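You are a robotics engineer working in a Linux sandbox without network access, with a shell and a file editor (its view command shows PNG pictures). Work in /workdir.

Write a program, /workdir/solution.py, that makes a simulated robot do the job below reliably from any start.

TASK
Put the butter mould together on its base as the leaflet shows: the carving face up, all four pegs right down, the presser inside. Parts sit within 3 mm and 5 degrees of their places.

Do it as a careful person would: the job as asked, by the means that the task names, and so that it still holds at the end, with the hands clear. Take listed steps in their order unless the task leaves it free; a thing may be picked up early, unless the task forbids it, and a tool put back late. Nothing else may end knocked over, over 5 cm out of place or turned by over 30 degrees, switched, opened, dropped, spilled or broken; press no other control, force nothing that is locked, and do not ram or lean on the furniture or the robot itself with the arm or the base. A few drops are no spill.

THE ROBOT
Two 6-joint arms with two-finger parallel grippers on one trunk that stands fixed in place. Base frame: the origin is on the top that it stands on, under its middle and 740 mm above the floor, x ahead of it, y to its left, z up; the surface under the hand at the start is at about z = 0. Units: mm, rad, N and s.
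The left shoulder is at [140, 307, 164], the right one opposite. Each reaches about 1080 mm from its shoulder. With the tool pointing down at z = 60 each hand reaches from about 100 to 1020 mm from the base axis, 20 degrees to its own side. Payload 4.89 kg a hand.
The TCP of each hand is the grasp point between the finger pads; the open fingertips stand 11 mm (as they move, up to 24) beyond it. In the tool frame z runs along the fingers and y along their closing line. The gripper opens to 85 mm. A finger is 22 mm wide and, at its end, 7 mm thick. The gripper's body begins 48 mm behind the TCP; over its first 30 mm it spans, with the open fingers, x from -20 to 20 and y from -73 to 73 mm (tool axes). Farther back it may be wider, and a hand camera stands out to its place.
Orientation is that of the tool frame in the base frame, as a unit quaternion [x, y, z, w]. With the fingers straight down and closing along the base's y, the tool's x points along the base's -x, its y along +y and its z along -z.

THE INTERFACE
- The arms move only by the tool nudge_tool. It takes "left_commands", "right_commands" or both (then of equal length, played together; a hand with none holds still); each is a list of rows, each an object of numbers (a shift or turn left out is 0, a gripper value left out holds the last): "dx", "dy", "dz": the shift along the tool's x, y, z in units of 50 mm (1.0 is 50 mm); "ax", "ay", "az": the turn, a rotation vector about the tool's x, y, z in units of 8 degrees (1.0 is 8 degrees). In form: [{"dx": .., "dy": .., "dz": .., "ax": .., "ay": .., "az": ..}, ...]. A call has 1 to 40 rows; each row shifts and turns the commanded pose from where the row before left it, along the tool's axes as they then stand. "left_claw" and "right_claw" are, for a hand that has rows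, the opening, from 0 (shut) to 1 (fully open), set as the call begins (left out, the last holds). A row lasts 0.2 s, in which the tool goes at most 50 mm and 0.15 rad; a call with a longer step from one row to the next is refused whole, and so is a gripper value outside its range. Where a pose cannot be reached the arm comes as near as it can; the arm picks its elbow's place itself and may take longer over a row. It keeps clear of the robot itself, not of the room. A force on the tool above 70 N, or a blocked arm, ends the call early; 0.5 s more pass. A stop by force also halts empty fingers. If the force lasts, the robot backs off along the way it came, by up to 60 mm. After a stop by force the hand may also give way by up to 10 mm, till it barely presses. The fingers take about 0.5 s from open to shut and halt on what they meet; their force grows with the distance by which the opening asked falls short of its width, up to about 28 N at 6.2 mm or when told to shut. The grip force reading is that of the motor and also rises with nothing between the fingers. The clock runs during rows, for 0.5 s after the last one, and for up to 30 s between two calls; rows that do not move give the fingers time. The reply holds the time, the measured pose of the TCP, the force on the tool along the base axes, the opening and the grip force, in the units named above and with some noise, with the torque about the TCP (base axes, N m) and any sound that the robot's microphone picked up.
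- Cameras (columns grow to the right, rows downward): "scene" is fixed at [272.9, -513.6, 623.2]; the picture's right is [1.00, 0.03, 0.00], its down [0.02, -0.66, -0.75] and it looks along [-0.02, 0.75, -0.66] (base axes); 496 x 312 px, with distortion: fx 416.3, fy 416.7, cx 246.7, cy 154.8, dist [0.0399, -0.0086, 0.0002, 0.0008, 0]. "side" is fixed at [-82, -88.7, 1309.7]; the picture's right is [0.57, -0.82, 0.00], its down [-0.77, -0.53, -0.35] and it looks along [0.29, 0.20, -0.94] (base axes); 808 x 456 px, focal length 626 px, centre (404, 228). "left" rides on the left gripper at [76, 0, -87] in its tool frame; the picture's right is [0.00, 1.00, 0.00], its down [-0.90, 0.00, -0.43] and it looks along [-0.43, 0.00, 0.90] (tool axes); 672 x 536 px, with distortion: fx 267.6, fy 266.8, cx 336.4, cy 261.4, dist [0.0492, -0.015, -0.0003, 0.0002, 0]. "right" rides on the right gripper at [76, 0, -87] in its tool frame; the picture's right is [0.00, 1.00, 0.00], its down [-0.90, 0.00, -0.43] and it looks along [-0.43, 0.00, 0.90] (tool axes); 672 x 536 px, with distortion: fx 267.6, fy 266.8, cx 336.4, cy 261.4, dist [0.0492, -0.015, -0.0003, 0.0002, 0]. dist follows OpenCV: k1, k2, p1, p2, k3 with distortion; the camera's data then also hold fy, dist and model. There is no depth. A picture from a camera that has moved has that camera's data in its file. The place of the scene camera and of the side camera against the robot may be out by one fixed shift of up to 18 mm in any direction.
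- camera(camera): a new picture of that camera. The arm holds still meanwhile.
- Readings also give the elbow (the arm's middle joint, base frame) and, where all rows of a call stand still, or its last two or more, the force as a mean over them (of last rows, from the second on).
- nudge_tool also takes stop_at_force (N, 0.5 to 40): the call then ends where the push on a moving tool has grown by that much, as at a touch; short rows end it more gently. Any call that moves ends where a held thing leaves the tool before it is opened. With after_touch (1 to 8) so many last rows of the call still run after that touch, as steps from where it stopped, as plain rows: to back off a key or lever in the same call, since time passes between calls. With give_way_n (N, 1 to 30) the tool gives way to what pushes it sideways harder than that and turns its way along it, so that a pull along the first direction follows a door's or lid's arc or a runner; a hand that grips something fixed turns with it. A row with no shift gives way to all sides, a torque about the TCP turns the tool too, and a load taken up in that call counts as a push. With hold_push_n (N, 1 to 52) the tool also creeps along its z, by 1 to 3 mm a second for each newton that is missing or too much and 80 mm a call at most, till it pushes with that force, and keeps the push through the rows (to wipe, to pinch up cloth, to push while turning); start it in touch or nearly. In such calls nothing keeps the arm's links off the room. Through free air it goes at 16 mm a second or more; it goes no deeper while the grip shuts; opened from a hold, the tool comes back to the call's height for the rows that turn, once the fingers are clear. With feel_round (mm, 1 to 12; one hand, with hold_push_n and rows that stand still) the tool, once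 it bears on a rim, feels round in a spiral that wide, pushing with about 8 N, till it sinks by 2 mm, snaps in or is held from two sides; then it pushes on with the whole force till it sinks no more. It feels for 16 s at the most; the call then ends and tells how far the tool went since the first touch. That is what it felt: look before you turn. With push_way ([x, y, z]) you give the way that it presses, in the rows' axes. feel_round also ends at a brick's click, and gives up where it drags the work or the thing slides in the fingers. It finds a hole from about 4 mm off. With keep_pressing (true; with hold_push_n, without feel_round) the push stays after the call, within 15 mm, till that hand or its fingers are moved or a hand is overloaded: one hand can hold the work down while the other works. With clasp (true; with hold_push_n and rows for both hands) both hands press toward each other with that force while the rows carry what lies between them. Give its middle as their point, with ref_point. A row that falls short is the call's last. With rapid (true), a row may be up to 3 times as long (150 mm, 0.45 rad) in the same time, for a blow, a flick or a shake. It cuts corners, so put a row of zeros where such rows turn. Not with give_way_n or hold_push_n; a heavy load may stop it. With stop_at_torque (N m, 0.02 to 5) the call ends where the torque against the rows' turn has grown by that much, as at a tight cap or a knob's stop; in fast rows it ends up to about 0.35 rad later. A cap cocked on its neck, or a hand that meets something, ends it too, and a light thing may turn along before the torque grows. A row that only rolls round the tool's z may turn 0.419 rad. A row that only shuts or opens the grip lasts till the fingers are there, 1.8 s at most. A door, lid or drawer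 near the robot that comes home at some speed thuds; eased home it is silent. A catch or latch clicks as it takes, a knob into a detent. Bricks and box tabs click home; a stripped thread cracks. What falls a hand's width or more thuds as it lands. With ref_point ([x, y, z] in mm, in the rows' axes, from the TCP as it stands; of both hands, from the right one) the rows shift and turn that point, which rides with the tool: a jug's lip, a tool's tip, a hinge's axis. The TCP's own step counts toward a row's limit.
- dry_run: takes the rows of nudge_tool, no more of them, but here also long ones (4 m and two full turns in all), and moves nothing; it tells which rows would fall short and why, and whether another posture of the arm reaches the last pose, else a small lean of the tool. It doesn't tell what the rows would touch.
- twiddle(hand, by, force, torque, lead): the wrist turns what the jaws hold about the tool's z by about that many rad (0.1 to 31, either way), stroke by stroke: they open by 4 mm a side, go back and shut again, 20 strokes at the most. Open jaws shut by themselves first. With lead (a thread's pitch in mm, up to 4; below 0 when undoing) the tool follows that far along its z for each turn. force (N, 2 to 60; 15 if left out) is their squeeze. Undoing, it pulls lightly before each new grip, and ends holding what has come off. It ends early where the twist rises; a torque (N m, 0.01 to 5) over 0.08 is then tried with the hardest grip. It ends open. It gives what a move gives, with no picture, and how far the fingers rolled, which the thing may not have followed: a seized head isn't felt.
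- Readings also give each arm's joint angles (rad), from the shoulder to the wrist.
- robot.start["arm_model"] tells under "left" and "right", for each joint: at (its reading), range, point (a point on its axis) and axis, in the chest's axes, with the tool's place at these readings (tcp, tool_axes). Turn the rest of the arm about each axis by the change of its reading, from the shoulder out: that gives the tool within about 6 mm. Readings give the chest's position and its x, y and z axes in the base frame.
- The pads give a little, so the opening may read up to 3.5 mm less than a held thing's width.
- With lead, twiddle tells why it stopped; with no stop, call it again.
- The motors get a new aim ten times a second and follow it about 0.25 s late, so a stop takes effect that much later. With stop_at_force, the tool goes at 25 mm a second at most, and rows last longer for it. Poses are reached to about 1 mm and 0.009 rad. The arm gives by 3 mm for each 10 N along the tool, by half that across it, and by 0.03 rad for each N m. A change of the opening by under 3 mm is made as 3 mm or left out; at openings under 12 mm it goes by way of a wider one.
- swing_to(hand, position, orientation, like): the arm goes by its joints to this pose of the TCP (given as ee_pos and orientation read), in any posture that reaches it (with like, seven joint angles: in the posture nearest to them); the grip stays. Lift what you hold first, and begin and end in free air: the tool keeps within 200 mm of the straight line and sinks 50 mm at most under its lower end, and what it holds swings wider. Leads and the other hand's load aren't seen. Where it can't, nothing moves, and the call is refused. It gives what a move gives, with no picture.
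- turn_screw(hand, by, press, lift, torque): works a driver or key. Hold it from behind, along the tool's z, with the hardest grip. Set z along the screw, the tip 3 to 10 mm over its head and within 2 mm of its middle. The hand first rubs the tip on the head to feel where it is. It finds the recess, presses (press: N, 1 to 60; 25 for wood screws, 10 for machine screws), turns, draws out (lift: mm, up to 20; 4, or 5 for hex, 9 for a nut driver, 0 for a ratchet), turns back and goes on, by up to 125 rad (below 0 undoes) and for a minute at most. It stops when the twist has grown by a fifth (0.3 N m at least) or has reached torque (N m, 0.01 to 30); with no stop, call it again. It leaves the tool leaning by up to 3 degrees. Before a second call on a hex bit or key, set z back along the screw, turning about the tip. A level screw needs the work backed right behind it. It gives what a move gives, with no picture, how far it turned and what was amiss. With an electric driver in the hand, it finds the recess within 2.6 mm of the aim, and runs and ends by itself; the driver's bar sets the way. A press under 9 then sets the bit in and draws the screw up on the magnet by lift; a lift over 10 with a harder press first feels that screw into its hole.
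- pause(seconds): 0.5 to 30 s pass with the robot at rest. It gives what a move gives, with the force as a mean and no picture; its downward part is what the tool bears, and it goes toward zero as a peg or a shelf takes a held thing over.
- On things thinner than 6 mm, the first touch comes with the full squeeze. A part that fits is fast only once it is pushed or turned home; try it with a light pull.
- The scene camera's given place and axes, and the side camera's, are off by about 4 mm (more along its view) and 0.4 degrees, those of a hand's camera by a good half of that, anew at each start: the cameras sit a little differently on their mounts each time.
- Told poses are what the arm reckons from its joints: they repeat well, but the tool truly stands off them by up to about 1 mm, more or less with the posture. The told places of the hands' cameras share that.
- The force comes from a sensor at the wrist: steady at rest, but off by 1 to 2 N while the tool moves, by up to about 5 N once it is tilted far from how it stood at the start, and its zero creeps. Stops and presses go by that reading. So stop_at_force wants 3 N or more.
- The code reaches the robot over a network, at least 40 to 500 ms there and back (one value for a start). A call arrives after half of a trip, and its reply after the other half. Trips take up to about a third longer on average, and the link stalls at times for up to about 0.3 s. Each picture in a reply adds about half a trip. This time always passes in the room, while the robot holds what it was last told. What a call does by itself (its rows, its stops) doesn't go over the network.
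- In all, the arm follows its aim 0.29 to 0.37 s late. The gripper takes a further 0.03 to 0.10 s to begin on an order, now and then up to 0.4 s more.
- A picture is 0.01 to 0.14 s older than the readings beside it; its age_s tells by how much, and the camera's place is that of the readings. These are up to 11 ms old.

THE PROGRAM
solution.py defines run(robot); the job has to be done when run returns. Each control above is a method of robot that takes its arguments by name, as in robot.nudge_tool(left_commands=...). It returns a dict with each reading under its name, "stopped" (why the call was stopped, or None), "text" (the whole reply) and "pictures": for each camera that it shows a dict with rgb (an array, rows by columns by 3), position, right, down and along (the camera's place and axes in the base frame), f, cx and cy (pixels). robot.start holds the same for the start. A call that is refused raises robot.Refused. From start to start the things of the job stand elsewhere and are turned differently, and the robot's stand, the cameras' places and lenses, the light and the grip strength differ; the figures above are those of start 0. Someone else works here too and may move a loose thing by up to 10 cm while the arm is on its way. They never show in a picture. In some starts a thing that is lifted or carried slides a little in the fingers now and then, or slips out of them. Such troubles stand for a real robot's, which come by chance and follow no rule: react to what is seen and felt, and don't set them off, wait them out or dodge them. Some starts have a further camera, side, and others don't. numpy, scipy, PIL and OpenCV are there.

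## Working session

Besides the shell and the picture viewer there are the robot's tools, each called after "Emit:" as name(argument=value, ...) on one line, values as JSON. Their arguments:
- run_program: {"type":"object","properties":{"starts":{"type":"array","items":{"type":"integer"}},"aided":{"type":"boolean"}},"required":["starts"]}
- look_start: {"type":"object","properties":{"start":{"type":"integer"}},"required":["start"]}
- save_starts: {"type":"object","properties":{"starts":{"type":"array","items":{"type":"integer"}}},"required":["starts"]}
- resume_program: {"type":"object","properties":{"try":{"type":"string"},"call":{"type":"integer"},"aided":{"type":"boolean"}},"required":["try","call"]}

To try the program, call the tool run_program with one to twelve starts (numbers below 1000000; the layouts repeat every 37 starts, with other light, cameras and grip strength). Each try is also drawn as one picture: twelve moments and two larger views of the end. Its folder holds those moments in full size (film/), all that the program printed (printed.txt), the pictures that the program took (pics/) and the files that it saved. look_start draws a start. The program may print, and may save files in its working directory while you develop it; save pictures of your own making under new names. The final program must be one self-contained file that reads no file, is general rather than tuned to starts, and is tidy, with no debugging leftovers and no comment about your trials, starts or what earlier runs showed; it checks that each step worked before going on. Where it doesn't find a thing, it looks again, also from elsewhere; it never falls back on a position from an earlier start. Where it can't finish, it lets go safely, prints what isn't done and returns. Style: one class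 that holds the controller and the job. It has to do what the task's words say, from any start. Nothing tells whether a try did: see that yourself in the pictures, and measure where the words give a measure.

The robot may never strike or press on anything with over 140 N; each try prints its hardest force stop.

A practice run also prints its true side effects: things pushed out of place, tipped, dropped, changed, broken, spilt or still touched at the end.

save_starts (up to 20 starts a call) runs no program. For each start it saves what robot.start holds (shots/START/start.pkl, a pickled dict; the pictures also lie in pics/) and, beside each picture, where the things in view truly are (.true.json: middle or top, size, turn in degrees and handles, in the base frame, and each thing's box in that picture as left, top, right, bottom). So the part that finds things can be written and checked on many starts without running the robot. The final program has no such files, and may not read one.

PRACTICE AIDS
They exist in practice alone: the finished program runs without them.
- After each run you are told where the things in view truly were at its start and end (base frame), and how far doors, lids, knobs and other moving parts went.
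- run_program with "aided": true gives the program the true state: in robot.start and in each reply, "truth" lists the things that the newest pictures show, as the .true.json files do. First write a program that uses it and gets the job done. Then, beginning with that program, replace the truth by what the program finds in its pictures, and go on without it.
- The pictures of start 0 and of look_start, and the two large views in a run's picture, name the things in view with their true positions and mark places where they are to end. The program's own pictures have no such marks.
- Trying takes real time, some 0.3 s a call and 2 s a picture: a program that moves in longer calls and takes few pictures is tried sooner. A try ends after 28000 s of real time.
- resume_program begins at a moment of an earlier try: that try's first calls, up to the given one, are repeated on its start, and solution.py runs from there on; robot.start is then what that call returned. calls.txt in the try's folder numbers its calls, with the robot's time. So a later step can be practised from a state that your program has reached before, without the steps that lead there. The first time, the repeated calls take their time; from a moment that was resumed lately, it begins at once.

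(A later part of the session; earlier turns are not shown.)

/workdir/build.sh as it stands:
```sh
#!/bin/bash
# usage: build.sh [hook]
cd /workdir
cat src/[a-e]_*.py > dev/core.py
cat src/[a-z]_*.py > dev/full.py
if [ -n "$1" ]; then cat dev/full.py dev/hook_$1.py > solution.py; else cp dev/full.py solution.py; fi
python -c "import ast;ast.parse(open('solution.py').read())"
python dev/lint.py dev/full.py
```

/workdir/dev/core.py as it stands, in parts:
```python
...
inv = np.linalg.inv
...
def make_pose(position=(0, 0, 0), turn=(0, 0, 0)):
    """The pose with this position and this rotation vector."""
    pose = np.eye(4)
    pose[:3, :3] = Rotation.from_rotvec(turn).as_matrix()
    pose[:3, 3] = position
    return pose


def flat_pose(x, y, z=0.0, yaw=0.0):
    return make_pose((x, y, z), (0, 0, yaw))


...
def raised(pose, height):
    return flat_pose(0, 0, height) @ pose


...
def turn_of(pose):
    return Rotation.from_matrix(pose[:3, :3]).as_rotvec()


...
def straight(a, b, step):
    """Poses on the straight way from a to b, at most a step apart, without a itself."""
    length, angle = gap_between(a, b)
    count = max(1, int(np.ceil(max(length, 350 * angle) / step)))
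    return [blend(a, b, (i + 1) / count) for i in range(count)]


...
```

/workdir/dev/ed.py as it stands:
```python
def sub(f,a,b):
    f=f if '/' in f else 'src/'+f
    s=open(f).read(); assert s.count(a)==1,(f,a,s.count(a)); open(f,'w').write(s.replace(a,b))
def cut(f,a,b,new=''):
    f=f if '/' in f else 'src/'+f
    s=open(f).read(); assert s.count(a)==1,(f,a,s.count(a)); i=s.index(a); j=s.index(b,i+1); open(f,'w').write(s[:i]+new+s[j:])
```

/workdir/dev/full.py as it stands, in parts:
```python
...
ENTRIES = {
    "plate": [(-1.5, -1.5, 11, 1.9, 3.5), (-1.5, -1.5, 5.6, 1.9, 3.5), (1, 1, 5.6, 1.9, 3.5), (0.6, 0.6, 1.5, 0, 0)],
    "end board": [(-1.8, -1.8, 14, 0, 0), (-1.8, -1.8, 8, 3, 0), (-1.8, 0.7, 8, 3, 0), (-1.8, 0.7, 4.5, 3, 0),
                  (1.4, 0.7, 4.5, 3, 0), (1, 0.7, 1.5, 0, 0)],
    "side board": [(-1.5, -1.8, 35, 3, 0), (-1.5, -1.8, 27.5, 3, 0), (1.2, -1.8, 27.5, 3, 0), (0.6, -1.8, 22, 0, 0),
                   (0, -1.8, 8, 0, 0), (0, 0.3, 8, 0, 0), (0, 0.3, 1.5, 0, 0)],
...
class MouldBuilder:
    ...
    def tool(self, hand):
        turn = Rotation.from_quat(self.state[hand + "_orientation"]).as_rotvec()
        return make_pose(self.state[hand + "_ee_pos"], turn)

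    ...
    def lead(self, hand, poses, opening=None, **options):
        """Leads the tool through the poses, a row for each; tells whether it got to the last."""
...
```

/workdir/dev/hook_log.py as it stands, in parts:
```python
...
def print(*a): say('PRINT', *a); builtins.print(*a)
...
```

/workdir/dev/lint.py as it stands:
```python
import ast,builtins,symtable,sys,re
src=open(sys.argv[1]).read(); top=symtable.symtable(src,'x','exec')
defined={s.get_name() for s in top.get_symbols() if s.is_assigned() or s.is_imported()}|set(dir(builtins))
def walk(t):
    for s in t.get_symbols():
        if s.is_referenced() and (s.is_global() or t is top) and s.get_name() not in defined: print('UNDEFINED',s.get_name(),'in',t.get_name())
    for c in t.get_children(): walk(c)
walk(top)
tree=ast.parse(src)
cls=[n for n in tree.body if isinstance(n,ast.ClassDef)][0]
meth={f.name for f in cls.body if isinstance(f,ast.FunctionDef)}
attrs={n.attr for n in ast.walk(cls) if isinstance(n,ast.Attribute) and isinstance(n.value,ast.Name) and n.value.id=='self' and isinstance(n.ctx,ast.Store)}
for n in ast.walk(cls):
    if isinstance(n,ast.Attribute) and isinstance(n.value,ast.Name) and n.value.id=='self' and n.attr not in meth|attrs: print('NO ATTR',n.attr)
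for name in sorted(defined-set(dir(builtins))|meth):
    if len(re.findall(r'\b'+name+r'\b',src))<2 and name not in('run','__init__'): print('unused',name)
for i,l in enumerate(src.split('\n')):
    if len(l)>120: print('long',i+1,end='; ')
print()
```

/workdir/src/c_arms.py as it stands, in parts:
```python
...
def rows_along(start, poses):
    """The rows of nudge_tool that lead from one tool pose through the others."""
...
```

```bash
cd /workdir && cat src/h_job.py
```

```text
    # Handling parts

    def clear_hands(self):
        """Frees an empty hand from whatever it is at, then lifts both to cruising height."""
        meet = gap_between(*self.aim.values())[0] < HANDOVER_STAND_OFF
        for hand in HANDS:
            if not self.load[hand] and (meet or bottom(placed(self.aim[hand], self.balls(hand))) < CRUISE_HEIGHT - 5):
                if self.opening(hand) > 2.5:
                    self.set_fingers(hand, self.opening(hand) + 4)
                clear = backed(self.aim[hand], HANDOVER_STAND_OFF if meet else STAND_OFF)
                self.lead(hand, straight(self.aim[hand], clear, 10), stop_at_force=15)
        for hand in HANDS:
            self.rise(hand)

    def close_on(self, hand, part, grasp):
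        """Goes the last stretch to a grasp by feel and shuts the fingers on the part."""
        goal = part.pose @ grasp.tool
        self.go(hand, backed(goal, STAND_OFF - 6))
        if not self.grope(hand, goal, 2.5):
            if gap_between(self.tool(hand), goal)[0] > 3:
                raise RuntimeError(f"the fingers met something at the {part.kind}")
            self.go(hand, backed(self.aim[hand], 1.5))
        self.set_fingers(hand, 0)
        if not -4 < self.opening(hand) - grasp.width < 2.5:
            raise RuntimeError(f"the fingers missed the {part.kind}")
        offset = inv(self.tool(hand)) @ goal
        offset[1, 3] = 0
        part.grasp, part.grip, part.seat, part.tries = grasp, offset @ inv(grasp.tool), None, 0

    def take(self, hand, part, grasp):
        self.focus = middle(part)
        self.go_to(hand, lift_path(part.kind, part.pose, grasp) + reach_path(part.pose @ grasp.tool))
        self.set_fingers(hand, grasp.width + FINGER_ROOM)
        view = self.look(hand)
        self.check_neighbours(view, part)
        self.measure(view, part)
        self.go(hand, backed(part.pose @ grasp.tool, STAND_OFF))
        self.measure(self.look(hand), part)
        self.close_on(hand, part, grasp)
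        self.load[hand] = part
        self.measure_load(hand, GRIPPED, [])
        self.go(hand, *lift_path(part.kind, part.pose, Record(tool=inv(part.grip), width=grasp.width))[1:])

    def hover(self, hand, pose):
        """Carries the load to cruising height over this pose; gives the tool's way down from there."""
        part = self.load[hand]
        self.focus = pose[:3, 3]
        path = lift_path(part.kind, pose, part.grasp)
        self.go_to(hand, reach_path(path[0]) + path)
        return path[::-1]

    def let_go(self, hand):
        """Opens the fingers and backs them off; gives a picture from there."""
        part, self.load[hand] = self.load[hand], None
        part.pose = self.tool(hand) @ part.grip
        self.set_fingers(hand, part.grasp.width + 7)
        self.go(hand, backed(self.aim[hand], STAND_OFF), step=10)
        return self.look(hand)

    def sight(self, hand, seat, touched=False):
        """Measures the load and the mould in one picture. Gives the pose at which the part is
        to end, and how far above that its highest corner is."""
        part = self.load[hand]
        view = self.measure_load(hand, HELD, SLIDES + TURNS if touched and part.kind != "peg" else SLIDES)
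        self.measure(view, self.base)
        self.check_neighbours(view, part)
        target = self.base.pose @ seat
        height = misfit(part.kind, target, part.pose)[1]
        if part.kind == "peg" and height > 30:
            boards = [board for board in self.seated() if board.kind == "side board"]
            board = min(boards, key=lambda board: gap_between(board.pose, target)[0])
            fit = fit_thing([view], board.kind, board.pose, self.standing(board),
                            spreads=SEATED / [2, 2, 4, 6, 6, 3], reaches=NARROW)
            holes = carry(fit.pose if fit.agreement > 0.4 else board.pose, grid((63, -63), [0], [BOARD_HEIGHT]))
            target[:2, 3] = holes[norm(holes - target[:3, 3], axis=1).argmin(), :2]
        return target, height

    def enter(self, hand, target, height, inward):
        """One try at feeding the load into its place from this height; it ends where the way down is blocked.
        Each try leads with another corner and slides farther; with a peg it aims farther out on a spiral."""
        part = self.load[hand]
        corner = np.array([(-1) ** part.tries, inward or (-1) ** (part.tries // 2)])
        stretch = min(1 + part.tries / 5, 2)
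        spiral = 0.4 * np.sqrt(max(part.tries - 1, 0)) * (part.kind == "peg")
        shift = spiral * np.array([np.cos(2.4 * part.tries), np.sin(2.4 * part.tries)])
        part.tries += 1
        points = np.array([*ENTRIES[part.kind], HOME], float)
        if part.kind == "presser":
            # Its knob swings between the pads with hardly a force, so it goes home only once it is seen inside.
            points = points[:-1] if height > 40 else points[-2:]
        points = points[max(0, np.sum(points[:, 2] > height + 4) - 1):]
        for (x, y, z, pitch, roll), before in zip(points, [height, *points[:, 2]]):
            lean = np.radians((-corner[1] * roll, corner[0] * pitch, 0))
            goal = target @ make_pose((*(stretch * corner * (x, y) + shift), z), lean) @ inv(part.grip)
            if not self.grope(hand, goal, 2.5 if abs(z - before) > 10 else 1.0) and z < before:
                return

    def put(self, hand, place):
        """Seats the load in this place on the base."""
        part, seat = self.load[hand], inv(self.base.pose) @ place
        self.hover(hand, place)
        target = self.sight(hand, seat)[0]
        self.go(hand, raised(target, ENTRIES[part.kind][0][2] + 12) @ inv(part.grip), step=15)
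        inward = np.sign(inv(seat)[1, 3]) if part.kind.endswith("board") else 0
        for attempt in range(TRIES):
            target, height = self.sight(hand, seat, attempt > 0)
            if height < KINDS[part.kind].slack * (1 + part.tries / 30):
                break
            self.enter(hand, target, height, inward)
        else:
            raise RuntimeError(f"the {part.kind} doesn't go into its place")
        if part.kind == "end board":
            self.go(hand, self.aim[hand] @ part.grip @ flat_pose(0, -0.5 * inward, 0.3) @ inv(part.grip))
        view = self.let_go(hand)
        part.seat = seat
        self.move_base(self.base.pose)
        self.measure(view, self.base)
        fit = self.refit([view], part)
        if fit.agreement > 0.5:
            part.pose = fit.pose
            self.note_seat(part)
        if part.seat is None or fit.agreement < 0.55:
            raise RuntimeError(f"the {part.kind} isn't seen to sit right")
        self.check_neighbours(view, part)
        self.rise(hand)

    def set_down(self, hand, pose):
        part = self.load[hand]
        self.hover(hand, pose)
        self.measure_load(hand)
        self.go(hand, raised(pose, 15) @ inv(part.grip), step=15)
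        self.grope(hand, raised(pose, -5) @ inv(part.grip), 1.0, 3.5)
        view = self.let_go(hand)
        part.pose = pose
        self.measure(view, part)
        self.rise(hand)

    def hand_over(self, giver, grasp, pose):
        part, taker = self.load[giver], OTHER[giver]
        self.focus = pose[:3, 3]
        waiting = backed(pose @ grasp.tool, HANDOVER_STAND_OFF)
        self.set_fingers(taker, grasp.width + HANDOVER_ROOM)
        self.travel(taker, [waiting])
        self.go_to(giver, [pose @ part.grasp.tool])
        self.go_to(taker, [waiting])
        self.measure_load(giver)
        width = part.grasp.width
        self.close_on(taker, part, grasp)
        self.load = {taker: part, giver: None}
        self.set_fingers(giver, width + HANDOVER_ROOM)
        self.go(giver, backed(self.aim[giver], HANDOVER_STAND_OFF), step=15)
        self.measure_load(taker, GRIPPED)

    # The job

    def free_spots(self, part):
        """Roomy places on the table, the ones nearest to the base first."""
        spots = grid(np.arange(180, 381, 50), np.arange(-250, 301, 50), [20])
        gaps = np.minimum(box_distance(spots, self.obstacles(part)[1:]), 110)
        costs = norm(spots - self.base.pose[:3, 3], axis=1) - 10 * gaps
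        return [spots[i, :2] for i in np.argsort(costs)[:6] if gaps[i] > min(80, gaps.max() - 1)]

    def plan_move(self, part, pose, places):
        """The hand and grasp with which a part gets from this pose straight to one of the places, or None."""
        room = self.room(part)
        return best_take(part.kind, pose, room, lambda hand, grasp, start, limit:
                         best_leave(hand, part.kind, grasp, start, places, room, limit))

    def plan_handover(self, part):
        room, spots = self.room(part), self.free_spots(part)
        return best_take(part.kind, part.pose, room,
                         lambda hand, grasp, _, limit: best_handover(hand, part.kind, grasp, spots, room, limit))

    def plan_removal(self, part):
        return best_take(part.kind, part.pose, self.room(part), lambda *_: Record(cost=0))

    def relays(self, part):
        """Upright poses on the table from which a part can be taken to its place."""
        if (0, 0) not in KINDS[part.kind].stances:
            return []
        poses = [flat_pose(*spot, 0, yaw) for spot in self.free_spots(part) for yaw in np.arange(4) * np.pi / 4]
        places = self.free_seats(part.kind, part)
        return list(itertools.islice((pose for pose in poses if self.plan_move(part, pose, places)), 6))

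    def in_the_way(self, kind):
        """The parts that have to come off the mould before one of this kind goes on, the highest first."""
        recess = [(self.base.pose @ pose, half) for pose, half in [box(72, 47, 300)]]
        parts = [part for part in self.standing() if part.kind in ORDER
                 and (part.seat is None or part.kind == "side board" and kind in ORDER[:2])
                 and box_distance(part_balls(part.kind, part.pose)[:, :3], recess).min() < 3]
        return sorted(parts, key=lambda part: -middle(part)[2])

    def walling_in(self, part):
        """The seated parts that can come off to make room round a part: boards before pegs, near before far."""
        walls = [wall for wall in self.seated() if wall.kind in ("side board", "peg") and not self.pegged(wall)]
        return sorted(walls, key=lambda wall: (wall.kind == "peg", norm(middle(wall) - middle(part))))

    def fetch(self, kind):
        """Picks up a part of this kind, or one that is in its way, so that it can be seated, stood up
        elsewhere, handed over or at least laid down on a freer spot."""
        if wanted := self.in_the_way(kind):
            wanted += self.walling_in(wanted[0])
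        else:
            wanted = sorted((part for part in self.standing() if part.kind == kind and part.seat is None),
                            key=lambda part: gap_between(part.pose, self.base.pose)[0])
        for part in wanted:
            due = part.kind == kind and part.seat is None
            plan = (due and self.plan_move(part, part.pose, self.free_seats(kind))
                    or self.plan_move(part, part.pose, self.relays(part))
                    or due and self.plan_handover(part) or self.plan_removal(part))
            if plan:
                return self.take(plan.hand, part, plan.grasp)
        self.focus = middle(wanted[0]) if wanted else None
        raise RuntimeError(f"the {wanted[0].kind} can't be reached" if wanted else f"no {kind} is in sight")

    def deliver(self, hand, kind):
        """Seats the load if it is next and the grasp allows it; else stands it up or hands it over."""
        part, room = self.load[hand], self.room()
        due = part.kind == kind and not self.in_the_way(kind) and part.tries < 2 * TRIES

        def leave(places):
            return best_leave(hand, part.kind, part.grasp, self.joints(hand), places, room)

        if due and (plan := leave(self.free_seats(kind))):
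            self.put(hand, plan.pose)
        elif plan := leave(self.relays(part)):
            self.set_down(hand, plan.pose)
        elif due and (plan := best_handover(hand, kind, part.grasp, self.free_spots(part), room)):
            self.hand_over(hand, plan.grasp, plan.pose)
        else:
            self.lay_down(hand)

    def lay_down(self, hand):
        """Lowers the load, however it is held, till it touches the table at a free spot, and lets go of it."""
        part = self.load[hand]
        level = np.array(self.aim[hand])
        level[:2, 3] = 0
        for spot, yaw in itertools.product(self.free_spots(part), np.arange(4) * np.pi / 2):
            top = flat_pose(*spot, 0, yaw) @ level
            low = raised(top, -bottom(placed(top, self.balls(hand))))
            if self.travel(hand, [low, raised(low, CRUISE_HEIGHT)]):
                break
        self.grope(hand, raised(self.aim[hand], -bottom(placed(self.aim[hand], self.balls(hand))) - 5), 3)
        self.let_go(hand)
        self.focus = middle(part)
        raise RuntimeError(f"the {part.kind} had to be put down")

    def undone(self):
        """The kinds of which parts aren't in their places yet, in the leaflet's order."""
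        return [kind for kind in ORDER if any(part.kind == kind and part.seat is None for part in self.things)]

    def build(self):
        troubles, doubtful, inspected = 0, True, False
        for _ in range(MOST_STEPS):
            holders = [hand for hand in HANDS if self.load[hand]]
            try:
                if doubtful:
                    self.review()
                    doubtful, inspected = False, not self.undone()
                elif holders:
                    self.deliver(holders[0], self.undone()[0])
                elif self.undone():
                    self.fetch(self.undone()[0])
                elif inspected:
                    break
                else:
                    self.focus, doubtful = middle(self.base), True
            except (RuntimeError, self.robot.Refused) as trouble:
                print(trouble)
                troubles, doubtful = troubles + 1, True
                if troubles > MOST_TROUBLES:
                    break

    def finish(self):
        """Puts down what is still held, moves the arms out of the way and reports."""
        steps = [self.clear_hands]
        for hand in HANDS:
            steps += [functools.partial(self.lay_down, hand), self.clear_hands] if self.load[hand] else []
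        for step in steps + [functools.partial(self.park, hand) for hand in HANDS]:
            try:
                step()
            except (RuntimeError, self.robot.Refused) as trouble:
                print(trouble)
        print("Not in place: " + ", ".join(self.undone()) if self.undone() else "The mould is put together.")


def run(robot):
    builder = MouldBuilder(robot)
    builder.build()
    builder.finish()
```

```bash
cd /workdir && cat dev/hook_drift.py; for r in 032 033 034 035; do echo == $r; cat runs/${r}_*/printed.txt | head -40; done; cat dev/hook_log.py; cat src/a_geometry.py
```

```text
DIG = [3]
def rows_along(start, poses):
    rows = []
    for pose in poses:
        step = inv(start) @ pose
        values = np.round(np.r_[step[:3, 3] / 50, np.degrees(turn_of(step)) / 8], DIG[0])
        start = start @ make_pose(50 * values[:3], np.radians(8 * values[3:]))
        rows.append(dict(zip(("dx", "dy", "dz", "ax", "ay", "az"), map(float, values))))
    return rows
def run(robot):
    np.set_printoptions(suppress=True, precision=2, linewidth=200)
    m = MouldBuilder.__new__(MouldBuilder); m.state = robot.start; h = 'right'; m.load = {}
    f = open('log.txt', 'w')
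    m.aim = {h: m.tool(h)}; m.robot = robot
    grip = make_pose((0, 0, 116), (0, np.pi, 0)); target = raised(m.tool(h) @ grip, -66 + 45)
    for dig in 3, 2:
        DIG[0] = dig
        m.aim = {h: m.tool(h)}; print(dig, file=f)
        for corner in np.array([(1, 1), (-1, 1)]):
            for x, y, z, pitch, roll in ENTRIES['presser']:
                lean = np.radians((-corner[1] * roll, corner[0] * pitch, 0))
                goal = target @ make_pose((*(corner * (x, y)), z), lean) @ inv(grip)
                m.lead(h, straight(m.aim[h], goal, 1), stop_at_force=5); T = m.tool(h)
                print('   ', z, 'T-goal', T[:3, 3] - goal[:3, 3], np.degrees(turn_of(inv(goal) @ T)), m.state['stopped'] or '', file=f, flush=True)
    for v in 0.0004, 0.0008, 0.0014, 0.0026, 0.004, 0.006, -0.0004, -0.0008, -0.0014, -0.0026, -0.004, -0.006:
        z = m.tool(h)[2, 3]; m.state = robot.nudge_tool(right_commands=[dict(dz=v, dx=0.02 * (-1) ** i) for i in range(40)])
        print(v, 'asked %.2f' % (-2000 * v), 'got %.2f' % (m.tool(h)[2, 3] - z), file=f, flush=True)
== 032
== 033
== 034
== 035

import pickle, traceback, time, builtins
np.set_printoptions(suppress=True, linewidth=200, precision=2)
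LOG = open('log.txt', 'w')
def say(*a): builtins.print(*a, file=LOG, flush=True)
def print(*a): say('PRINT', *a); builtins.print(*a)
def six(T): return np.r_[T[:3, 3], np.degrees(turn_of(T))]
class Spy:
    def __init__(s, r): s.r = r; s.start = r.start; s.Refused = r.Refused; s.n = 0; s.truth = r.start.get('truth')
    def __getattr__(s, name):
        f = getattr(s.r, name)
        def g(**k):
            o = f(**k); s.n += 1
            if o.get('truth'): s.truth = o['truth']
            if name not in ('camera', 'dry_run'):
                h = 'left' if 'left_commands' in k or k.get('hand') == 'left' else 'right'
                opts = {a[:7]: (round(b, 2) if isinstance(b, float) else b) for a, b in k.items() if 'commands' not in a}
                say(f"  #{s.n} t{o['t']:.1f} {h[0]} rows{len(k.get(h + '_commands', []))} {opts or ''} pos", np.array(o[h + '_ee_pos']), 'F', np.array(o[h + '_ft_force']), 'w %.1f g %.0f' % (o[h + '_width'], o[h + '_grasp_force']), (o['stopped'] or '')[8:70])
                t = o['text']
                extra = [l for l in t.split('\n') if not l.startswith(('t:', 'left_', 'right_', 'chest', 'truth', 'left joints', 'right joints', 'stopped in', 'stops so far'))]
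                if any(x.strip() for x in extra): say('      TEXT', ' | '.join(extra)[:300])
            return o
        return g
VIEWS = []; QUIET = []
_fit = fit_thing
def lite(t): return Record(kind=t.kind, pose=t.pose, agreement=getattr(t, 'agreement', 0))
def fit_thing(views, kind, pose, others, **o):
    f = _fit(views, kind, pose, others, **o)
    if len(views) < 2 and not QUIET and o.get('reaches') is not COARSE and not ('pivot' in o and o['reaches'] is FINE):
        say(f'    fit v{views[-1].n} {kind} a{f.agreement:.2f} n{f.count} at', f.pose[:3, 3], 'step', six(inv(pose) @ f.pose))
        VIEWS[views[-1].n].fits.append((Record(kind=kind, pose=pose), f, [lite(t) for t in others], {k: v for k, v in o.items() if k != 'mounts'}))
    return f
_better = better_fit
def better_fit(fit, rivals):
    b = _better(fit, rivals)
    if b is not fit: say(f'    RIVAL {b.kind} a{fit.agreement:.2f}->{b.agreement:.2f} n{b.count}', six(inv(fit.pose) @ b.pose))
    return b
class Dev(MouldBuilder):
    def look(s, hand):
        v = super().look(hand); v.n = len(VIEWS)
        w = Record(**{k: x for k, x in vars(v).items() if k not in ('image', 'free', 'wood', 'rgb')})
        w.jpg = cv2.imencode('.png', v.rgb)[1]; w.fits = []; w.truth = s.robot.truth; w.call = s.robot.n
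        w.load = s.load[hand] and Record(kind=s.load[hand].kind, grip=s.load[hand].grip)
        VIEWS.append(w); say(f'  #{s.robot.n} look v{v.n}'); return v
    def sight(s, hand, seat, *a):
        t, h = super().sight(hand, seat, *a); say('    SIGHT', s.load[hand].kind, 'h %.1f' % h, six(inv(t) @ s.load[hand].pose)); return t, h
    def refit(s, views, thing, **o):
        f = super().refit(views, thing, **o)
        if len(views) > 1: say(f'    refit {thing.kind} a{f.agreement:.2f} n{f.count} at', middle(f), 'step', six(inv(thing.pose) @ f.pose))
        return f
    def search(s, views, wood, kind, place):
        f = super().search(views, wood, kind, place); say(f'    SEARCH {kind} a{f.agreement:.2f} m{f.merit:.2f} at', middle(f), 'up', f.pose[:3, 2]); return f
    def take_stock(s, views, place=None):
        say('STOCK views', [v.n for v in views]); t0 = time.time()
        STOCKS.append(Record(views=[v.n for v in views], things=[Record(kind=t.kind, pose=t.pose, seat=t.seat) for t in s.things], leaflet=s.leaflet, held=[i for i, t in enumerate(s.things) if any(t is u for u in s.load.values())], mount=dict(s.mount), calibrated=s.calibrated, focus=place))
        r = super().take_stock(views, place); say('   took %.0f s' % (time.time() - t0), 'missing', [t.kind for t in s.things if t.pose is None], 'undone', s.undone(), 'wall', s.wall); return r
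    def trace_slip(s, view, fit):
        b = super().trace_slip(view, fit); say(f'    TRACE {fit.kind} a{fit.agreement:.2f}->{b.agreement:.2f} n{b.count}', six(inv(fit.pose) @ b.pose)); return b
    def register(s, views): QUIET.append(1); super().register(views); QUIET.pop()
    last_focus = None
    def look_round(s, place): s.last_focus = place; say('ROUND', place); return super().look_round(place)
    def note_seat(s, part):
        super().note_seat(part)
        for pl in s.free_seats(part.kind, part):
            m = misfit(part.kind, pl, part.pose)
            if m[0] < 20: say('    SEAT', part.kind, np.array(m) * [1, 1, 57.3], part.seat is not None)
STOCKS = []
def wrap(name):
    f = getattr(MouldBuilder, name)
    def g(s, *a, **k):
        say(name.upper(), *[x if isinstance(x, str) else x.kind if hasattr(x, 'kind') else f'w{x.width} c{x.cost} tilt{np.degrees(tilt(x.tool)):.0f}' for x in a if isinstance(x, (str, Record))])
        return f(s, *a, **k)
    setattr(Dev, name, g)
for n in ('take', 'put', 'survey', 'fetch', 'park', 'travel', 'set_down', 'hand_over', 'lay_down', 'review', 'relays'): wrap(n)
def dump():
    pickle.dump(VIEWS, open('views.pkl', 'wb')); pickle.dump(STOCKS, open('stocks.pkl', 'wb'))
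MOST_TROUBLES = 6
def run(robot):
    m = Dev(Spy(robot))
    try: m.build(); m.finish()
    except Exception:
        say(traceback.format_exc()); print(traceback.format_exc()[-120:])
    dump()
"""Puts the butter mould together on its base: plate, end boards, side boards, pegs, presser.

Lengths are in mm and angles in rad. Poses are 4 x 4 matrices in the robot's base frame unless
said otherwise. A part's own frame has x along its length, z up and its origin under its middle.
"""
import functools
import itertools
from types import SimpleNamespace as Record

import cv2
import numpy as np
from scipy.ndimage import distance_transform_edt, gaussian_filter1d
from scipy.sparse.csgraph import dijkstra
from scipy.spatial.transform import Rotation

inv = np.linalg.inv
norm = np.linalg.norm
UP = np.array([0.0, 0.0, 1.0])
SIGNS = (1, -1)


# ---------------------------------------------------------------------------------------------
# Poses

def make_pose(position=(0, 0, 0), turn=(0, 0, 0)):
    """The pose with this position and this rotation vector."""
    pose = np.eye(4)
    pose[:3, :3] = Rotation.from_rotvec(turn).as_matrix()
    pose[:3, 3] = position
    return pose


def flat_pose(x, y, z=0.0, yaw=0.0):
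    return make_pose((x, y, z), (0, 0, yaw))


def tool_down(x, y, z, yaw=0.0, pitch=0.0):
    """A tool pose with the fingers down; the hand's camera looks a little toward yaw."""
    return flat_pose(x, y, z, yaw) @ make_pose(turn=(0, np.pi + pitch, 0))


def raised(pose, height):
    return flat_pose(0, 0, height) @ pose


def backed(tool, distance):
    return tool @ flat_pose(0, 0, -distance)


def tilt(tool):
    """The angle by which the fingers point away from straight down."""
    return np.arccos(np.clip(-tool[2, 2], -1, 1))


def carry(pose, points):
    """Points given in the frame of the pose, in the frame around it."""
    return points @ pose[:3, :3].T + pose[:3, 3]


def turn_of(pose):
    return Rotation.from_matrix(pose[:3, :3]).as_rotvec()


def gap_between(a, b):
    """The distance and the angle between two poses."""
    return norm(a[:3, 3] - b[:3, 3]), norm(turn_of(inv(a) @ b))


def blend(a, b, share):
    """The pose that lies this share of the way from a to b."""
    pose = a @ make_pose(turn=share * turn_of(inv(a) @ b))
    pose[:3, 3] = a[:3, 3] + share * (b[:3, 3] - a[:3, 3])
    return pose


def straight(a, b, step):
    """Poses on the straight way from a to b, at most a step apart, without a itself."""
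    length, angle = gap_between(a, b)
    count = max(1, int(np.ceil(max(length, 350 * angle) / step)))
    return [blend(a, b, (i + 1) / count) for i in range(count)]


def unit(vectors):
    return (vectors + 1e-12) / norm(vectors + 1e-12, axis=-1, keepdims=True)


def grid(*axes):
    return np.array(list(itertools.product(*axes)), float)
```

```bash
cd /workdir && cat runs/035_*/log.txt; python - <<'E'
import sys; sys.path[:0]=['dev']
from ed import *
s=open('src/c_arms.py').read()
i=s.index('def rows_along')
s=s[:i]+'''def rows_along(start, poses):
    """The rows of nudge_tool that lead from one tool pose through the others.
    They are rounded to steps that the robot can play, and each makes up for the rounding of the last."""
    rows = []
    for pose in poses:
        step = inv(start) @ pose
        shift, turn = np.round(step[:3, 3], 1), np.round(turn_of(step), 3)
        start = start @ make_pose(shift, turn)
        values = np.r_[shift / 50, np.degrees(turn) / 8]
        rows.append(dict(zip(("dx", "dy", "dz", "ax", "ay", "az"), map(float, values))))
    return rows
'''
open('src/c_arms.py','w').write(s)
E
cat > dev/hook_drift.py <<'E'

def run(robot):
    np.set_printoptions(suppress=True, precision=3, linewidth=200)
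    m = MouldBuilder.__new__(MouldBuilder); m.state = robot.start; h = 'right'; m.load = {}
    f = open('log.txt', 'w')
    m.aim = {h: m.tool(h)}; m.robot = robot
    grip = make_pose((0, 0, 116), (0, np.pi, 0)); target = raised(m.tool(h) @ grip, -66 + 45)
    for corner in np.array([(1, 1), (-1, 1)]):
        for x, y, z, pitch, roll in ENTRIES['presser']:
            lean = np.radians((-corner[1] * roll, corner[0] * pitch, 0))
            goal = target @ make_pose((*(corner * (x, y)), z), lean) @ inv(grip)
            m.lead(h, straight(m.aim[h], goal, 1), stop_at_force=5); T = m.tool(h)
            print('   ', z, 'T-goal', T[:3, 3] - goal[:3, 3], np.degrees(turn_of(inv(goal) @ T)), m.state['stopped'] or '', file=f, flush=True)
    for v in 0.0002, 0.0004, 0.0007, 0.0013, 0.0026, -0.0002, -0.0004, -0.0007, -0.0013, -0.0026:
        T = m.tool(h); m.state = robot.nudge_tool(right_commands=[dict(az=float(np.degrees(v) / 8), dx=0.02 * (-1) ** i) for i in range(40)])
        print(v, 'asked %.4f' % (40 * v), 'got', turn_of(inv(T) @ m.tool(h)), file=f, flush=True)
E
./build.sh drift
```

```text
3
    54 T-goal [ 0.35  0.38 -0.71] [-0.12  0.29 -0.12] 
    46.4 T-goal [ 0.69  0.3  -0.61] [-0.12  0.29 -0.12] 
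    46.4 T-goal [ 0.39  0.7  -0.45] [-0.12  0.29 -0.12] 
    42 T-goal [-0.12  1.79  0.89] [ 0.   -0.16 -0.  ] 
    37 T-goal [0.58 1.91 0.4 ] [-0.08 -0.08 -0.16] 
    54 T-goal [ 0.42  2.3  -0.32] [ 0.08 -0.02 -0.12] 
    46.4 T-goal [ 0.17  2.11 -0.42] [ 0.08 -0.02 -0.12] 
    46.4 T-goal [-0.14  2.01 -0.1 ] [ 0.08 -0.02 -0.12] 
    42 T-goal [0.13 0.99 0.61] [-0.16 -0.    0.  ] 
    37 T-goal [-0.32  0.51  0.5 ] [-0.16 -0.    0.  ] 
2
    54 T-goal [0.45 0.18 0.09] [-0.27  0.13 -0.11] 
    46.4 T-goal [ 0.59 -0.   -0.31] [-0.27  0.13 -0.11] 
    46.4 T-goal [ 0.89 -0.5   0.15] [-0.27  0.13 -0.11] 
    42 T-goal [ 0.78 -0.41  0.19] [ 0.32  0.01 -0.  ] 
    37 T-goal [ 0.38 -0.39  0.4 ] [ 0.32  0.01 -0.  ] 
    54 T-goal [ 1.42 -0.2  -0.22] [-0.33  0.05 -0.11] 
    46.4 T-goal [ 0.67 -0.29  0.48] [-0.33  0.05 -0.11] 
    46.4 T-goal [ 0.76 -0.09  0.9 ] [-0.33  0.05 -0.11] 
    42 T-goal [ 1.23 -0.21  0.61] [ 0.32  0.01 -0.  ] 
    37 T-goal [ 1.08 -0.39  0.6 ] [ 0.32  0.01 -0.  ] 
0.0004 asked -0.80 got -0.30
0.0008 asked -1.60 got 0.00
0.0014 asked -2.80 got -3.60
0.0026 asked -5.20 got -4.30
0.004 asked -8.00 got -7.60
0.006 asked -12.00 got -12.10
-0.0004 asked 0.80 got -0.30
-0.0008 asked 1.60 got 0.00
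-0.0014 asked 2.80 got 3.80
-0.0026 asked 5.20 got 4.70
-0.004 asked 8.00 got 7.40
-0.006 asked 12.00 got 11.80
```

Emit:
run_program(starts=[0], aided=true)

```text
start 0: the program ran to its end; ended at 129 s after 20 calls; force stops 0; side effects: none; picture: runs/036_start0/film.png
truly, at the start (base frame, mm): mould base middle [276.0, 218.0, 13.0], turned 13.0 degrees; carved plate middle [19.0, 102.0, 7.0], turned 5.0 degrees; end board middle [140.0, 54.0, 28.0], turned 22.0 degrees; side board middle [276.0, 403.0, 28.0], turned -58.0 degrees; end board middle [115.0, 245.0, 28.0], turned -55.0 degrees; side board middle [414.0, 447.0, 28.0], turned 93.0 degrees; corner peg middle [334.0, 76.0, 49.0], turned -67.0 degrees; corner peg middle [353.0, 30.0, 49.0], turned -67.0 degrees; corner peg middle [373.0, -16.0, 49.0], turned -67.0 degrees; corner peg middle [392.0, -62.0, 49.0], turned -67.0 degrees; butter presser middle [164.0, -69.0, 42.0], turned 32.0 degrees; leaflet middle [549.0, 130.0, 133.0], turned -90.0 degrees; peg block middle [363.0, 7.0, 18.0], turned -67.0 degrees; butter paddle middle [430.0, 624.0, 7.0], turned 93.0 degrees; butter paddle middle [430.0, 738.0, 7.0], turned 86.0 degrees; buttermilk basin middle [550.0, -310.0, 43.0], turned -90.0 degrees
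truly, at the end (base frame, mm): mould base middle [276.0, 218.0, 13.0], turned 13.0 degrees; carved plate middle [19.0, 102.0, 7.0], turned 5.0 degrees; end board middle [140.0, 54.0, 28.0], turned 22.0 degrees; side board middle [276.0, 403.0, 28.0], turned -58.0 degrees; end board middle [115.0, 245.0, 28.0], turned -55.0 degrees; side board middle [414.0, 447.0, 28.0], turned 93.0 degrees; corner peg middle [334.0, 76.0, 49.0], turned -67.0 degrees; corner peg middle [353.0, 30.0, 49.0], turned -67.0 degrees; corner peg middle [373.0, -16.0, 49.0], turned -67.0 degrees; corner peg middle [392.0, -62.0, 49.0], turned -67.0 degrees; butter presser middle [164.0, -69.0, 42.0], turned 32.0 degrees; leaflet middle [549.0, 130.0, 133.0], turned -90.0 degrees; peg block middle [363.0, 7.0, 18.0], turned -67.0 degrees; butter paddle middle [430.0, 624.0, 7.0], turned 93.0 degrees; butter paddle middle [430.0, 738.0, 7.0], turned 86.0 degrees; buttermilk basin middle [550.0, -310.0, 43.0], turned -90.0 degrees
```

```bash
cd /workdir && cat runs/036_*/log.txt
```

```text
    54 T-goal [-0.653 -0.106  0.372] [-0.415 -0.05  -0.013] 
    46.4 T-goal [-0.368 -0.006 -0.428] [-0.415 -0.05  -0.013] 
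    46.4 T-goal [-0.668 -0.406 -0.133] [-0.415 -0.05  -0.013] 
    42 T-goal [-0.816 -0.     0.199] [-0.115  0.     0.   ] 
    37 T-goal [-0.426  0.6    0.3  ] [-0.115  0.     0.   ] 
    54 T-goal [-0.034  0.294  0.588] [-0.075  0.158 -0.125] 
    46.4 T-goal [-0.049 -0.006 -0.112] [-0.075  0.158 -0.125] 
    46.4 T-goal [-0.549  0.294 -0.207] [-0.075  0.158 -0.125] 
    42 T-goal [-0.416  0.6    0.401] [-0.229  0.115  0.   ] 
    37 T-goal [-0.326  0.2    0.1  ] [-0.229  0.115  0.   ] 
0.0002 asked 0.0080 got [-0.    -0.     0.008]
0.0004 asked 0.0160 got [-0.   -0.    0.01]
0.0007 asked 0.0280 got [-0.    -0.     0.026]
0.0013 asked 0.0520 got [-0.    -0.     0.052]
0.0026 asked 0.1040 got [0.    0.002 0.104]
-0.0002 asked -0.0080 got [0. 0. 0.]
-0.0004 asked -0.0160 got [ 0.     0.    -0.018]
-0.0007 asked -0.0280 got [ 0.     0.    -0.026]
-0.0013 asked -0.0520 got [ 0.     0.    -0.052]
-0.0026 asked -0.1040 got [ 0.     0.    -0.106]
```

```bash
cd /workdir && cat > dev/hook_drift.py <<'E'

def run(robot):
    np.set_printoptions(suppress=True, precision=3, linewidth=200)
    m = MouldBuilder.__new__(MouldBuilder); m.state = robot.start; h = 'right'; m.load = {}
    f = open('log.txt', 'w')
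    m.aim = {h: m.tool(h)}; m.robot = robot
    m.lead(h, straight(m.aim[h], m.aim[h] @ flat_pose(0, 0, 0, np.pi / 4), 30) )
    m.state = robot.nudge_tool(right_commands=[dict()] * 4)
    for v in 0.04, 0.06, 0.08, 0.1, 0.13, 0.2, -0.04, -0.06, -0.08, -0.1, -0.13, -0.2:
        T = m.tool(h); m.state = robot.nudge_tool(right_commands=[dict(dx=v / 50, dz=0.02 * (-1) ** i) for i in range(40)])
        print(v, 'asked %.2f' % (40 * v), 'got', (inv(T) @ m.tool(h))[:3, 3], file=f, flush=True)
E
./build.sh drift
```

```text
(no output)
```

Emit:
run_program(starts=[0], aided=true)

```text
start 0: the program ran to its end; ended at 108 s after 14 calls; force stops 0; side effects: none; picture: runs/037_start0/film.png
truly, at the start (base frame, mm): mould base middle [276.0, 218.0, 13.0], turned 13.0 degrees; carved plate middle [19.0, 102.0, 7.0], turned 5.0 degrees; end board middle [140.0, 54.0, 28.0], turned 22.0 degrees; side board middle [276.0, 403.0, 28.0], turned -58.0 degrees; end board middle [115.0, 245.0, 28.0], turned -55.0 degrees; side board middle [414.0, 447.0, 28.0], turned 93.0 degrees; corner peg middle [334.0, 76.0, 49.0], turned -67.0 degrees; corner peg middle [353.0, 30.0, 49.0], turned -67.0 degrees; corner peg middle [373.0, -16.0, 49.0], turned -67.0 degrees; corner peg middle [392.0, -62.0, 49.0], turned -67.0 degrees; butter presser middle [164.0, -69.0, 42.0], turned 32.0 degrees; leaflet middle [549.0, 130.0, 133.0], turned -90.0 degrees; peg block middle [363.0, 7.0, 18.0], turned -67.0 degrees; butter paddle middle [430.0, 624.0, 7.0], turned 93.0 degrees; butter paddle middle [430.0, 738.0, 7.0], turned 86.0 degrees; buttermilk basin middle [550.0, -310.0, 43.0], turned -90.0 degrees
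truly, at the end (base frame, mm): mould base middle [276.0, 218.0, 13.0], turned 13.0 degrees; carved plate middle [19.0, 102.0, 7.0], turned 5.0 degrees; end board middle [140.0, 54.0, 28.0], turned 22.0 degrees; side board middle [276.0, 403.0, 28.0], turned -58.0 degrees; end board middle [115.0, 245.0, 28.0], turned -55.0 degrees; side board middle [414.0, 447.0, 28.0], turned 93.0 degrees; corner peg middle [334.0, 76.0, 49.0], turned -67.0 degrees; corner peg middle [353.0, 30.0, 49.0], turned -67.0 degrees; corner peg middle [373.0, -16.0, 49.0], turned -67.0 degrees; corner peg middle [392.0, -62.0, 49.0], turned -67.0 degrees; butter presser middle [164.0, -69.0, 42.0], turned 32.0 degrees; leaflet middle [549.0, 130.0, 133.0], turned -90.0 degrees; peg block middle [363.0, 7.0, 18.0], turned -67.0 degrees; butter paddle middle [430.0, 624.0, 7.0], turned 93.0 degrees; butter paddle middle [430.0, 738.0, 7.0], turned 86.0 degrees; buttermilk basin middle [550.0, -310.0, 43.0], turned -90.0 degrees
```

```bash
cd /workdir && cat runs/037_*/log.txt
```

```text
0.04 asked 1.60 got [-0.07   0.071  0.5  ]
0.06 asked 2.40 got [ 4.312 -0.367 -0.108]
0.08 asked 3.20 got [ 4.313 -0.226 -0.008]
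0.1 asked 4.00 got [ 2.546  0.134 -0.205]
0.13 asked 5.20 got [ 4.595 -0.226 -0.109]
0.2 asked 8.00 got [ 8.484 -0.026 -0.616]
-0.04 asked -1.60 got [-0.211  0.213  0.001]
-0.06 asked -2.40 got [-4.384  0.014  0.108]
-0.08 asked -3.20 got [-2.97   0.009 -0.095]
-0.1 asked -4.00 got [-4.738 -0.198  0.309]
-0.13 asked -5.20 got [-4.101  0.296 -0.292]
-0.2 asked -8.00 got [-8.062 -0.541  0.314]
```

```bash
cd /workdir && python - <<'E'
import sys; sys.path[:0]=['dev']
from ed import *
sub('src/h_job.py','if height > 40 else','if height > 41 else')
E
./build.sh log; cat src/g_seeing.py; cat dev/taps.sh
```

```text
    # Finding and measuring

    def seated(self):
        return [thing for thing in self.things if thing.seat is not None]

    def free_seats(self, kind, *left_out):
        """The places on the base that still wait for a part of this kind."""
        taken = [part.pose for part in self.standing(*left_out) if part.kind == kind and part.seat is not None]
        places = [self.base.pose @ seat for seat in seats(kind)] if kind in ORDER else []
        return [place for place in places if all(gap_between(place, pose)[0] > 15 for pose in taken)]

    def pegged(self, part):
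        """Whether a seated part is locked in by a peg, so that it can't have left its place."""
        return part.seat is not None and part.kind in ORDER[:3] and any(
            peg.kind == "peg" and gap_between(peg.pose, part.pose)[0] < 80 for peg in self.seated())

    def note_seat(self, part):
        """Decides by its measured pose whether a part sits in one of its places."""
        pegged, part.seat = self.pegged(part), None
        for place in self.free_seats(part.kind, part):
            beside, above, lean = misfit(part.kind, place, part.pose)
            if pegged or beside < 6 and above < KINDS[part.kind].slack + 1 and lean < 0.08:
                part.seat = inv(self.base.pose) @ part.pose

    def move_base(self, pose):
        self.base.pose = pose
        for part in self.seated():
            part.pose = pose @ part.seat

    def refit(self, views, thing):
        """Fits a thing where it is thought to be, and a little farther along its length."""
        others, spreads = self.standing(thing), STANDING if thing.seat is None else SEATED
        fit = fit_thing(views, thing.kind, thing.pose, others, spreads=spreads)
        if thing.kind == "peg":
            shifts = [] if thing.seat is None else [(0, 0, 5), (0, 0, 10)]
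        else:
            shifts = [] if fit.agreement > 0.7 else [(0, 0, 0), (10, 0, 0), (-10, 0, 0)]
        return better_fit(fit, [fit_thing(views, thing.kind, thing.pose @ make_pose(shift), others,
                                          spreads=spreads, reaches=COARSE) for shift in shifts])

    def measure(self, view, thing):
        """Updates a thing's pose from a picture, which has to show it where it was expected."""
        self.focus = middle(thing)
        fit = self.refit([view], thing)
        if fit.agreement < 0.45 or gap_between(fit.pose, thing.pose)[0] > 8:
            raise RuntimeError(f"the {thing.kind} isn't where it was")
        thing.pose = fit.pose
        self.move_base(self.base.pose)

    def check_neighbours(self, view, part):
        """Makes sure that the things near a part are where they were; the knuckles hide the lowest rows."""
        view = Record(**{**vars(view), "free": view.free * (np.arange(len(view.free)) < 370)[:, None]})
        for thing in self.standing(part):
            if thing.kind != "peg" and not self.pegged(thing) and gap_between(thing.pose, part.pose)[0] < 220:
                fit = fit_thing([view], thing.kind, thing.pose, self.standing(thing))
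                if fit.count > 60 and fit.agreement < 0.3:
                    self.focus = middle(thing)
                    raise RuntimeError(f"the {thing.kind} isn't where it was")

    def fit_load(self, view, part, changes):
        """The fits of a held part after each of these moves about the pads, given with their spreads and reaches."""
        pads = view.tool @ make_pose((0, 0, 12), (0, np.arctan2(-view.tool[2, 0], -view.tool[2, 2]), 0))
        return [fit_thing([view], part.kind, pads @ change @ inv(pads) @ part.pose, self.standing(),
                          spreads=spreads, reaches=reaches, pivot=pads) for change, spreads, reaches in changes]

    def trace_slip(self, view, fit):
        """Searches, in ever narrower rounds, for a held part that may have slipped far from this fit."""
        freedom = np.array(FREEDOMS.get(fit.kind, (1, 0, 1, 0, 1, 0)))
        random, best = np.random.default_rng(0), fit
        for scale, reaches in (1, COARSE), (0.6, COARSE), (0.4, FINE), (0.2, FINE):
            steps = random.triangular(-scale, 0, scale, (40, 6)) * SLIP * freedom
            changes = [(make_pose(step[:3], step[3:]), HELD + LOOSE * freedom, reaches) for step in steps]
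            best = max([best, *self.fit_load(view, best, changes)], key=evidence)
        found = best.support > fit.support + 30 and best.agreement > (SURE if fit.kind == "peg" else SEEN)
        return best if found else fit

    def measure_load(self, hand, spreads=HELD, changes=SLIDES):
        """Takes a picture, updates from it how the part lies in the fingers, and gives the rest of the picture."""
        part, view = self.load[hand], self.look(hand)
        part.pose = view.tool @ part.grip
        fit, *rivals = self.fit_load(view, part, [(np.eye(4), spreads, NARROW), *changes])
        fit = better_fit(fit, rivals)
        if changes and fit.agreement < (0.5 if part.kind == "peg" else SEEN):
            fit = self.trace_slip(view, fit)
        if fit.agreement > 0.45:
            part.pose, part.grip = fit.pose, inv(view.tool) @ fit.pose
        if gap_between(inv(part.grip), part.grasp.tool)[1] > 0.25:
            part.grasp = Record(tool=inv(part.grip), width=part.grasp.width)
            raise RuntimeError(f"the {part.kind} has turned in the fingers")
        for pose, half in solid_of([part]):
            blank(view, view.free, carry(pose, half * grid(SIGNS, SIGNS, SIGNS)))
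        return view

    def viewers(self):
        """The hands that can go and look: one that holds something has to stay over the table, so it goes itself."""
        return [hand for hand in HANDS if self.load[hand]] or HANDS

    def look_about(self, hand):
        return self.measure_load(hand) if self.load[hand] else self.look(hand)

    def tour(self):
        """Pictures of the whole table."""
        views = []
        for hand in self.viewers():
            if not self.load[hand]:
                self.set_fingers(hand, FULL_OPENING)
            self.park(OTHER[hand])
            side = MIRROR[hand][1]
            for x, y, z, yaw, pitch in TOUR:
                self.travel(hand, [tool_down(x, side * y, z, side * np.radians(yaw), np.radians(pitch))])
                views.append(self.look_about(hand))
        return views

    def look_round(self, place):
        """Pictures of a place from all sides, other ones each time, with the fingers beside it."""
        views = []
        for yaw in np.arange(6) * np.pi / 3 + 0.4 * self.reviews % 1:
            hands = sorted(self.viewers(), key=lambda hand: norm(self.tool(hand)[:3, 3] - place))
            for height, hand in itertools.product((210, 330), hands):
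                if self.travel(hand, [flat_pose(*place[:2], 0, yaw) @ tool_down(20, 0.7 * height, height)]):
                    views.append(self.look_about(hand))
                    break
        return views

    def confirm(self, views, thing):
        """Updates a thing from the pictures; false if they ought to show it there and don't."""
        if thing.pose is None:
            return False
        fit = self.refit(views, thing)
        if fit.count > 100 and fit.agreement > SEEN:
            thing.pose = fit.pose
            self.note_seat(thing)
        stored = upright_peg(thing) and thing.seat is None
        if fit.count <= (300 if stored else 100) or self.pegged(thing):
            return True
        shaded = stored or (fit.count <= 300 if thing.seat is None else thing.kind in ORDER[:2])
        return fit.agreement > (0.4 if shaded else SEEN)

    def find_base(self, views, wood):
        if not self.confirm(views, self.base):
            pose, earlier = likely_poses(wood, "base", np.eye(4), 1)[0][1], self.base.pose
            if earlier is not None:
                pose = min((pose @ turn for turn in alike("base")), key=lambda pose: gap_between(pose, earlier)[1])
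            riders = [Record(kind=part.kind, pose=pose @ part.seat) for part in self.seated()]
            fit = fit_thing(views, "base", pose, riders, reaches=COARSE, mounts=None if self.calibrated else self.mount)
            if fit.agreement < 0.5:
                raise RuntimeError("the base isn't in sight")
            self.base.pose = fit.pose
        self.move_base(self.base.pose)

    def register(self, views):
        """Evens out the arms' small errors between pictures that show the base well."""
        for view in views:
            fit = fit_thing([view], "base", self.base.pose, self.standing(self.base), spreads=SEATED / STEADY)
            if fit.count > 150 and fit.agreement > SEEN:
                view.camera = self.base.pose @ inv(fit.pose) @ view.camera

    def guesses(self, views, wood, kind, place):
        """Sets of scored poses in which a thing may be, the likelier ones first, each with how to fit them."""
        if kind == "peg" and self.block.pose is not None:
            holes = [self.block.pose @ hole for hole in BLOCK_HOLES]
            others = [thing.pose for thing in self.standing() if thing.kind == kind]
            yield [(0.8, hole) for hole in holes if all(gap_between(hole, pose)[0] > 10 for pose in others)], {}
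        for stance in KINDS[kind].stances:
            yield likely_poses(wood, kind, resting(kind, np.radians((*stance, 0))), 4), {}
        yield [(0.8, pose) for pose in self.free_seats(kind)], dict(spreads=SEATED)
        if place is not None and kind in ORDER:
            poses = tumbled_poses(views, kind, place, self.standing(), self.leaflet)
            yield [(0.7, pose) for pose in poses], dict(spreads=LEANING, reaches=COARSE)

    def search(self, views, wood, kind, place):
        """The best fit for a missing thing of this kind."""
        best = Record(kind=None, agreement=0, merit=-np.inf)
        solids = [TABLE] + ([] if kind in ("peg", "peg block") else solid_of(self.standing()))
        for poses, options in self.guesses(views, wood, kind, place):
            for score, pose in poses:
                fit = fit_thing(views, kind, pose, self.standing(), **options)
                sunk = box_distance(part_balls(kind, fit.pose)[:, :3], solids).min() < -5
                if sunk or options.get("spreads") is LEANING and fit.count < 400:
                    fit.agreement = 0
                fit.merit = fit.agreement + score / 2
                best = max(best, fit, key=lambda fit: fit.merit)
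            if best.agreement > (SEEN if upright_peg(best) else SURE):
                break
        if kind == "plate":
            faces = [best.pose, best.pose @ upended(kind)]
            carved = [fit_thing(views, "carving", pose, [*self.standing(), Record(kind=kind, pose=backed(pose, 1))],
                                spreads=SEATED / 10, reaches=NARROW).agreement for pose in faces]
            best.pose = faces[np.argmax(carved if max(carved) > 0.35 else [-pose[2, 2] for pose in faces])]
        return best

    def take_stock(self, views, place=None):
        """Checks the known things against pictures of the table or of a place, and searches for the
        missing ones. Gives the likeliest place of one that isn't found, else None."""
        wood, hints = wood_map(views, self.leaflet) * self.uncluttered, []
        self.find_base(views, wood)
        if place is not None:
            self.register(views)
            wood *= norm(plane(MAP_X, MAP_Y)[..., :2] - place[:2], axis=2) < 250
        for thing in self.standing(self.base):
            if not self.confirm(views, thing):
                thing.pose = thing.seat = None
        erase(wood, self.standing())
        missing = [thing for thing in self.things if thing.pose is None]
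        # A thing that is found may be what hid another, so each find earns the others a new search.
        while missing:
            thing = missing.pop(0)
            fit = self.search(views, wood, thing.kind, place)
            if fit.agreement > (0.5 if upright_peg(fit) else SEEN):
                thing.pose = fit.pose
                self.note_seat(thing)
                erase(wood, [thing])
                missing, hints = missing + [other for other, _ in hints], []
            else:
                hints.append((thing, middle(fit)))
        if not hints and not self.calibrated:
            erase(wood, self.standing(), 50)
            self.uncluttered = cv2.erode(np.float32(wood[0] < 0.3), None)
        return hints[0][1] if hints else None

    def survey(self):
        """Takes stock of the whole table; the first time, that also tells how the cameras sit on the hands."""
        if self.leaflet is None:
            for hand in HANDS:
                self.go(hand, raised(self.aim[hand], max(5, TOUR[0][2] - self.aim[hand][2, 3])), step=40)
        views = self.tour()
        if self.leaflet is None or self.viewers() == HANDS:
            self.leaflet, self.wall = find_leaflet(views), max(self.wall, find_wall(views))
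        hint = self.take_stock(views)
        if not self.calibrated:
            for thing, fit in zip(self.standing(), fit_things(views, self.standing(), [], mounts=self.mount)):
                thing.pose = fit.pose
            self.calibrated = True
        return hint

    def inspect(self, place):
        """Takes stock round a place; tells whether all things are known then."""
        views = self.look_round(place)
        return len(views) >= 3 and self.take_stock(views, place) is None

    def review(self):
        """Gets the hands clear and looks till all things are found: round the focus, over the whole table,
        round the likeliest place of a missing thing, and round the mould."""
        self.clear_hands()
        self.reviews += 1
        place, self.focus = self.focus, None
        if place is None or not self.inspect(place):
            hint = self.survey()
            if hint is not None and not self.inspect(hint):
                self.inspect(middle(self.base))
#!/bin/bash
for d in runs/$1*; do echo -n "${d#runs/}:"; grep -E "^TAKE|SIGHT|^PRINT|^SURVEY|^ROUND|^SET_DOWN|^HAND_OVER|^LAY|^PUT" $d/log.txt | awk '{if($1=="TAKE"){printf " | %s",substr($3,1,3)} else if($1=="PUT")n=0; else if($1=="SIGHT"){n++; if(n>2){for(i=1;i<NF;i++)if($i=="h")printf " %s",$(i+1)}} else if($1=="PRINT"){$1="";printf " [%s]",$0} else printf " %s",$1}'; echo; done
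```

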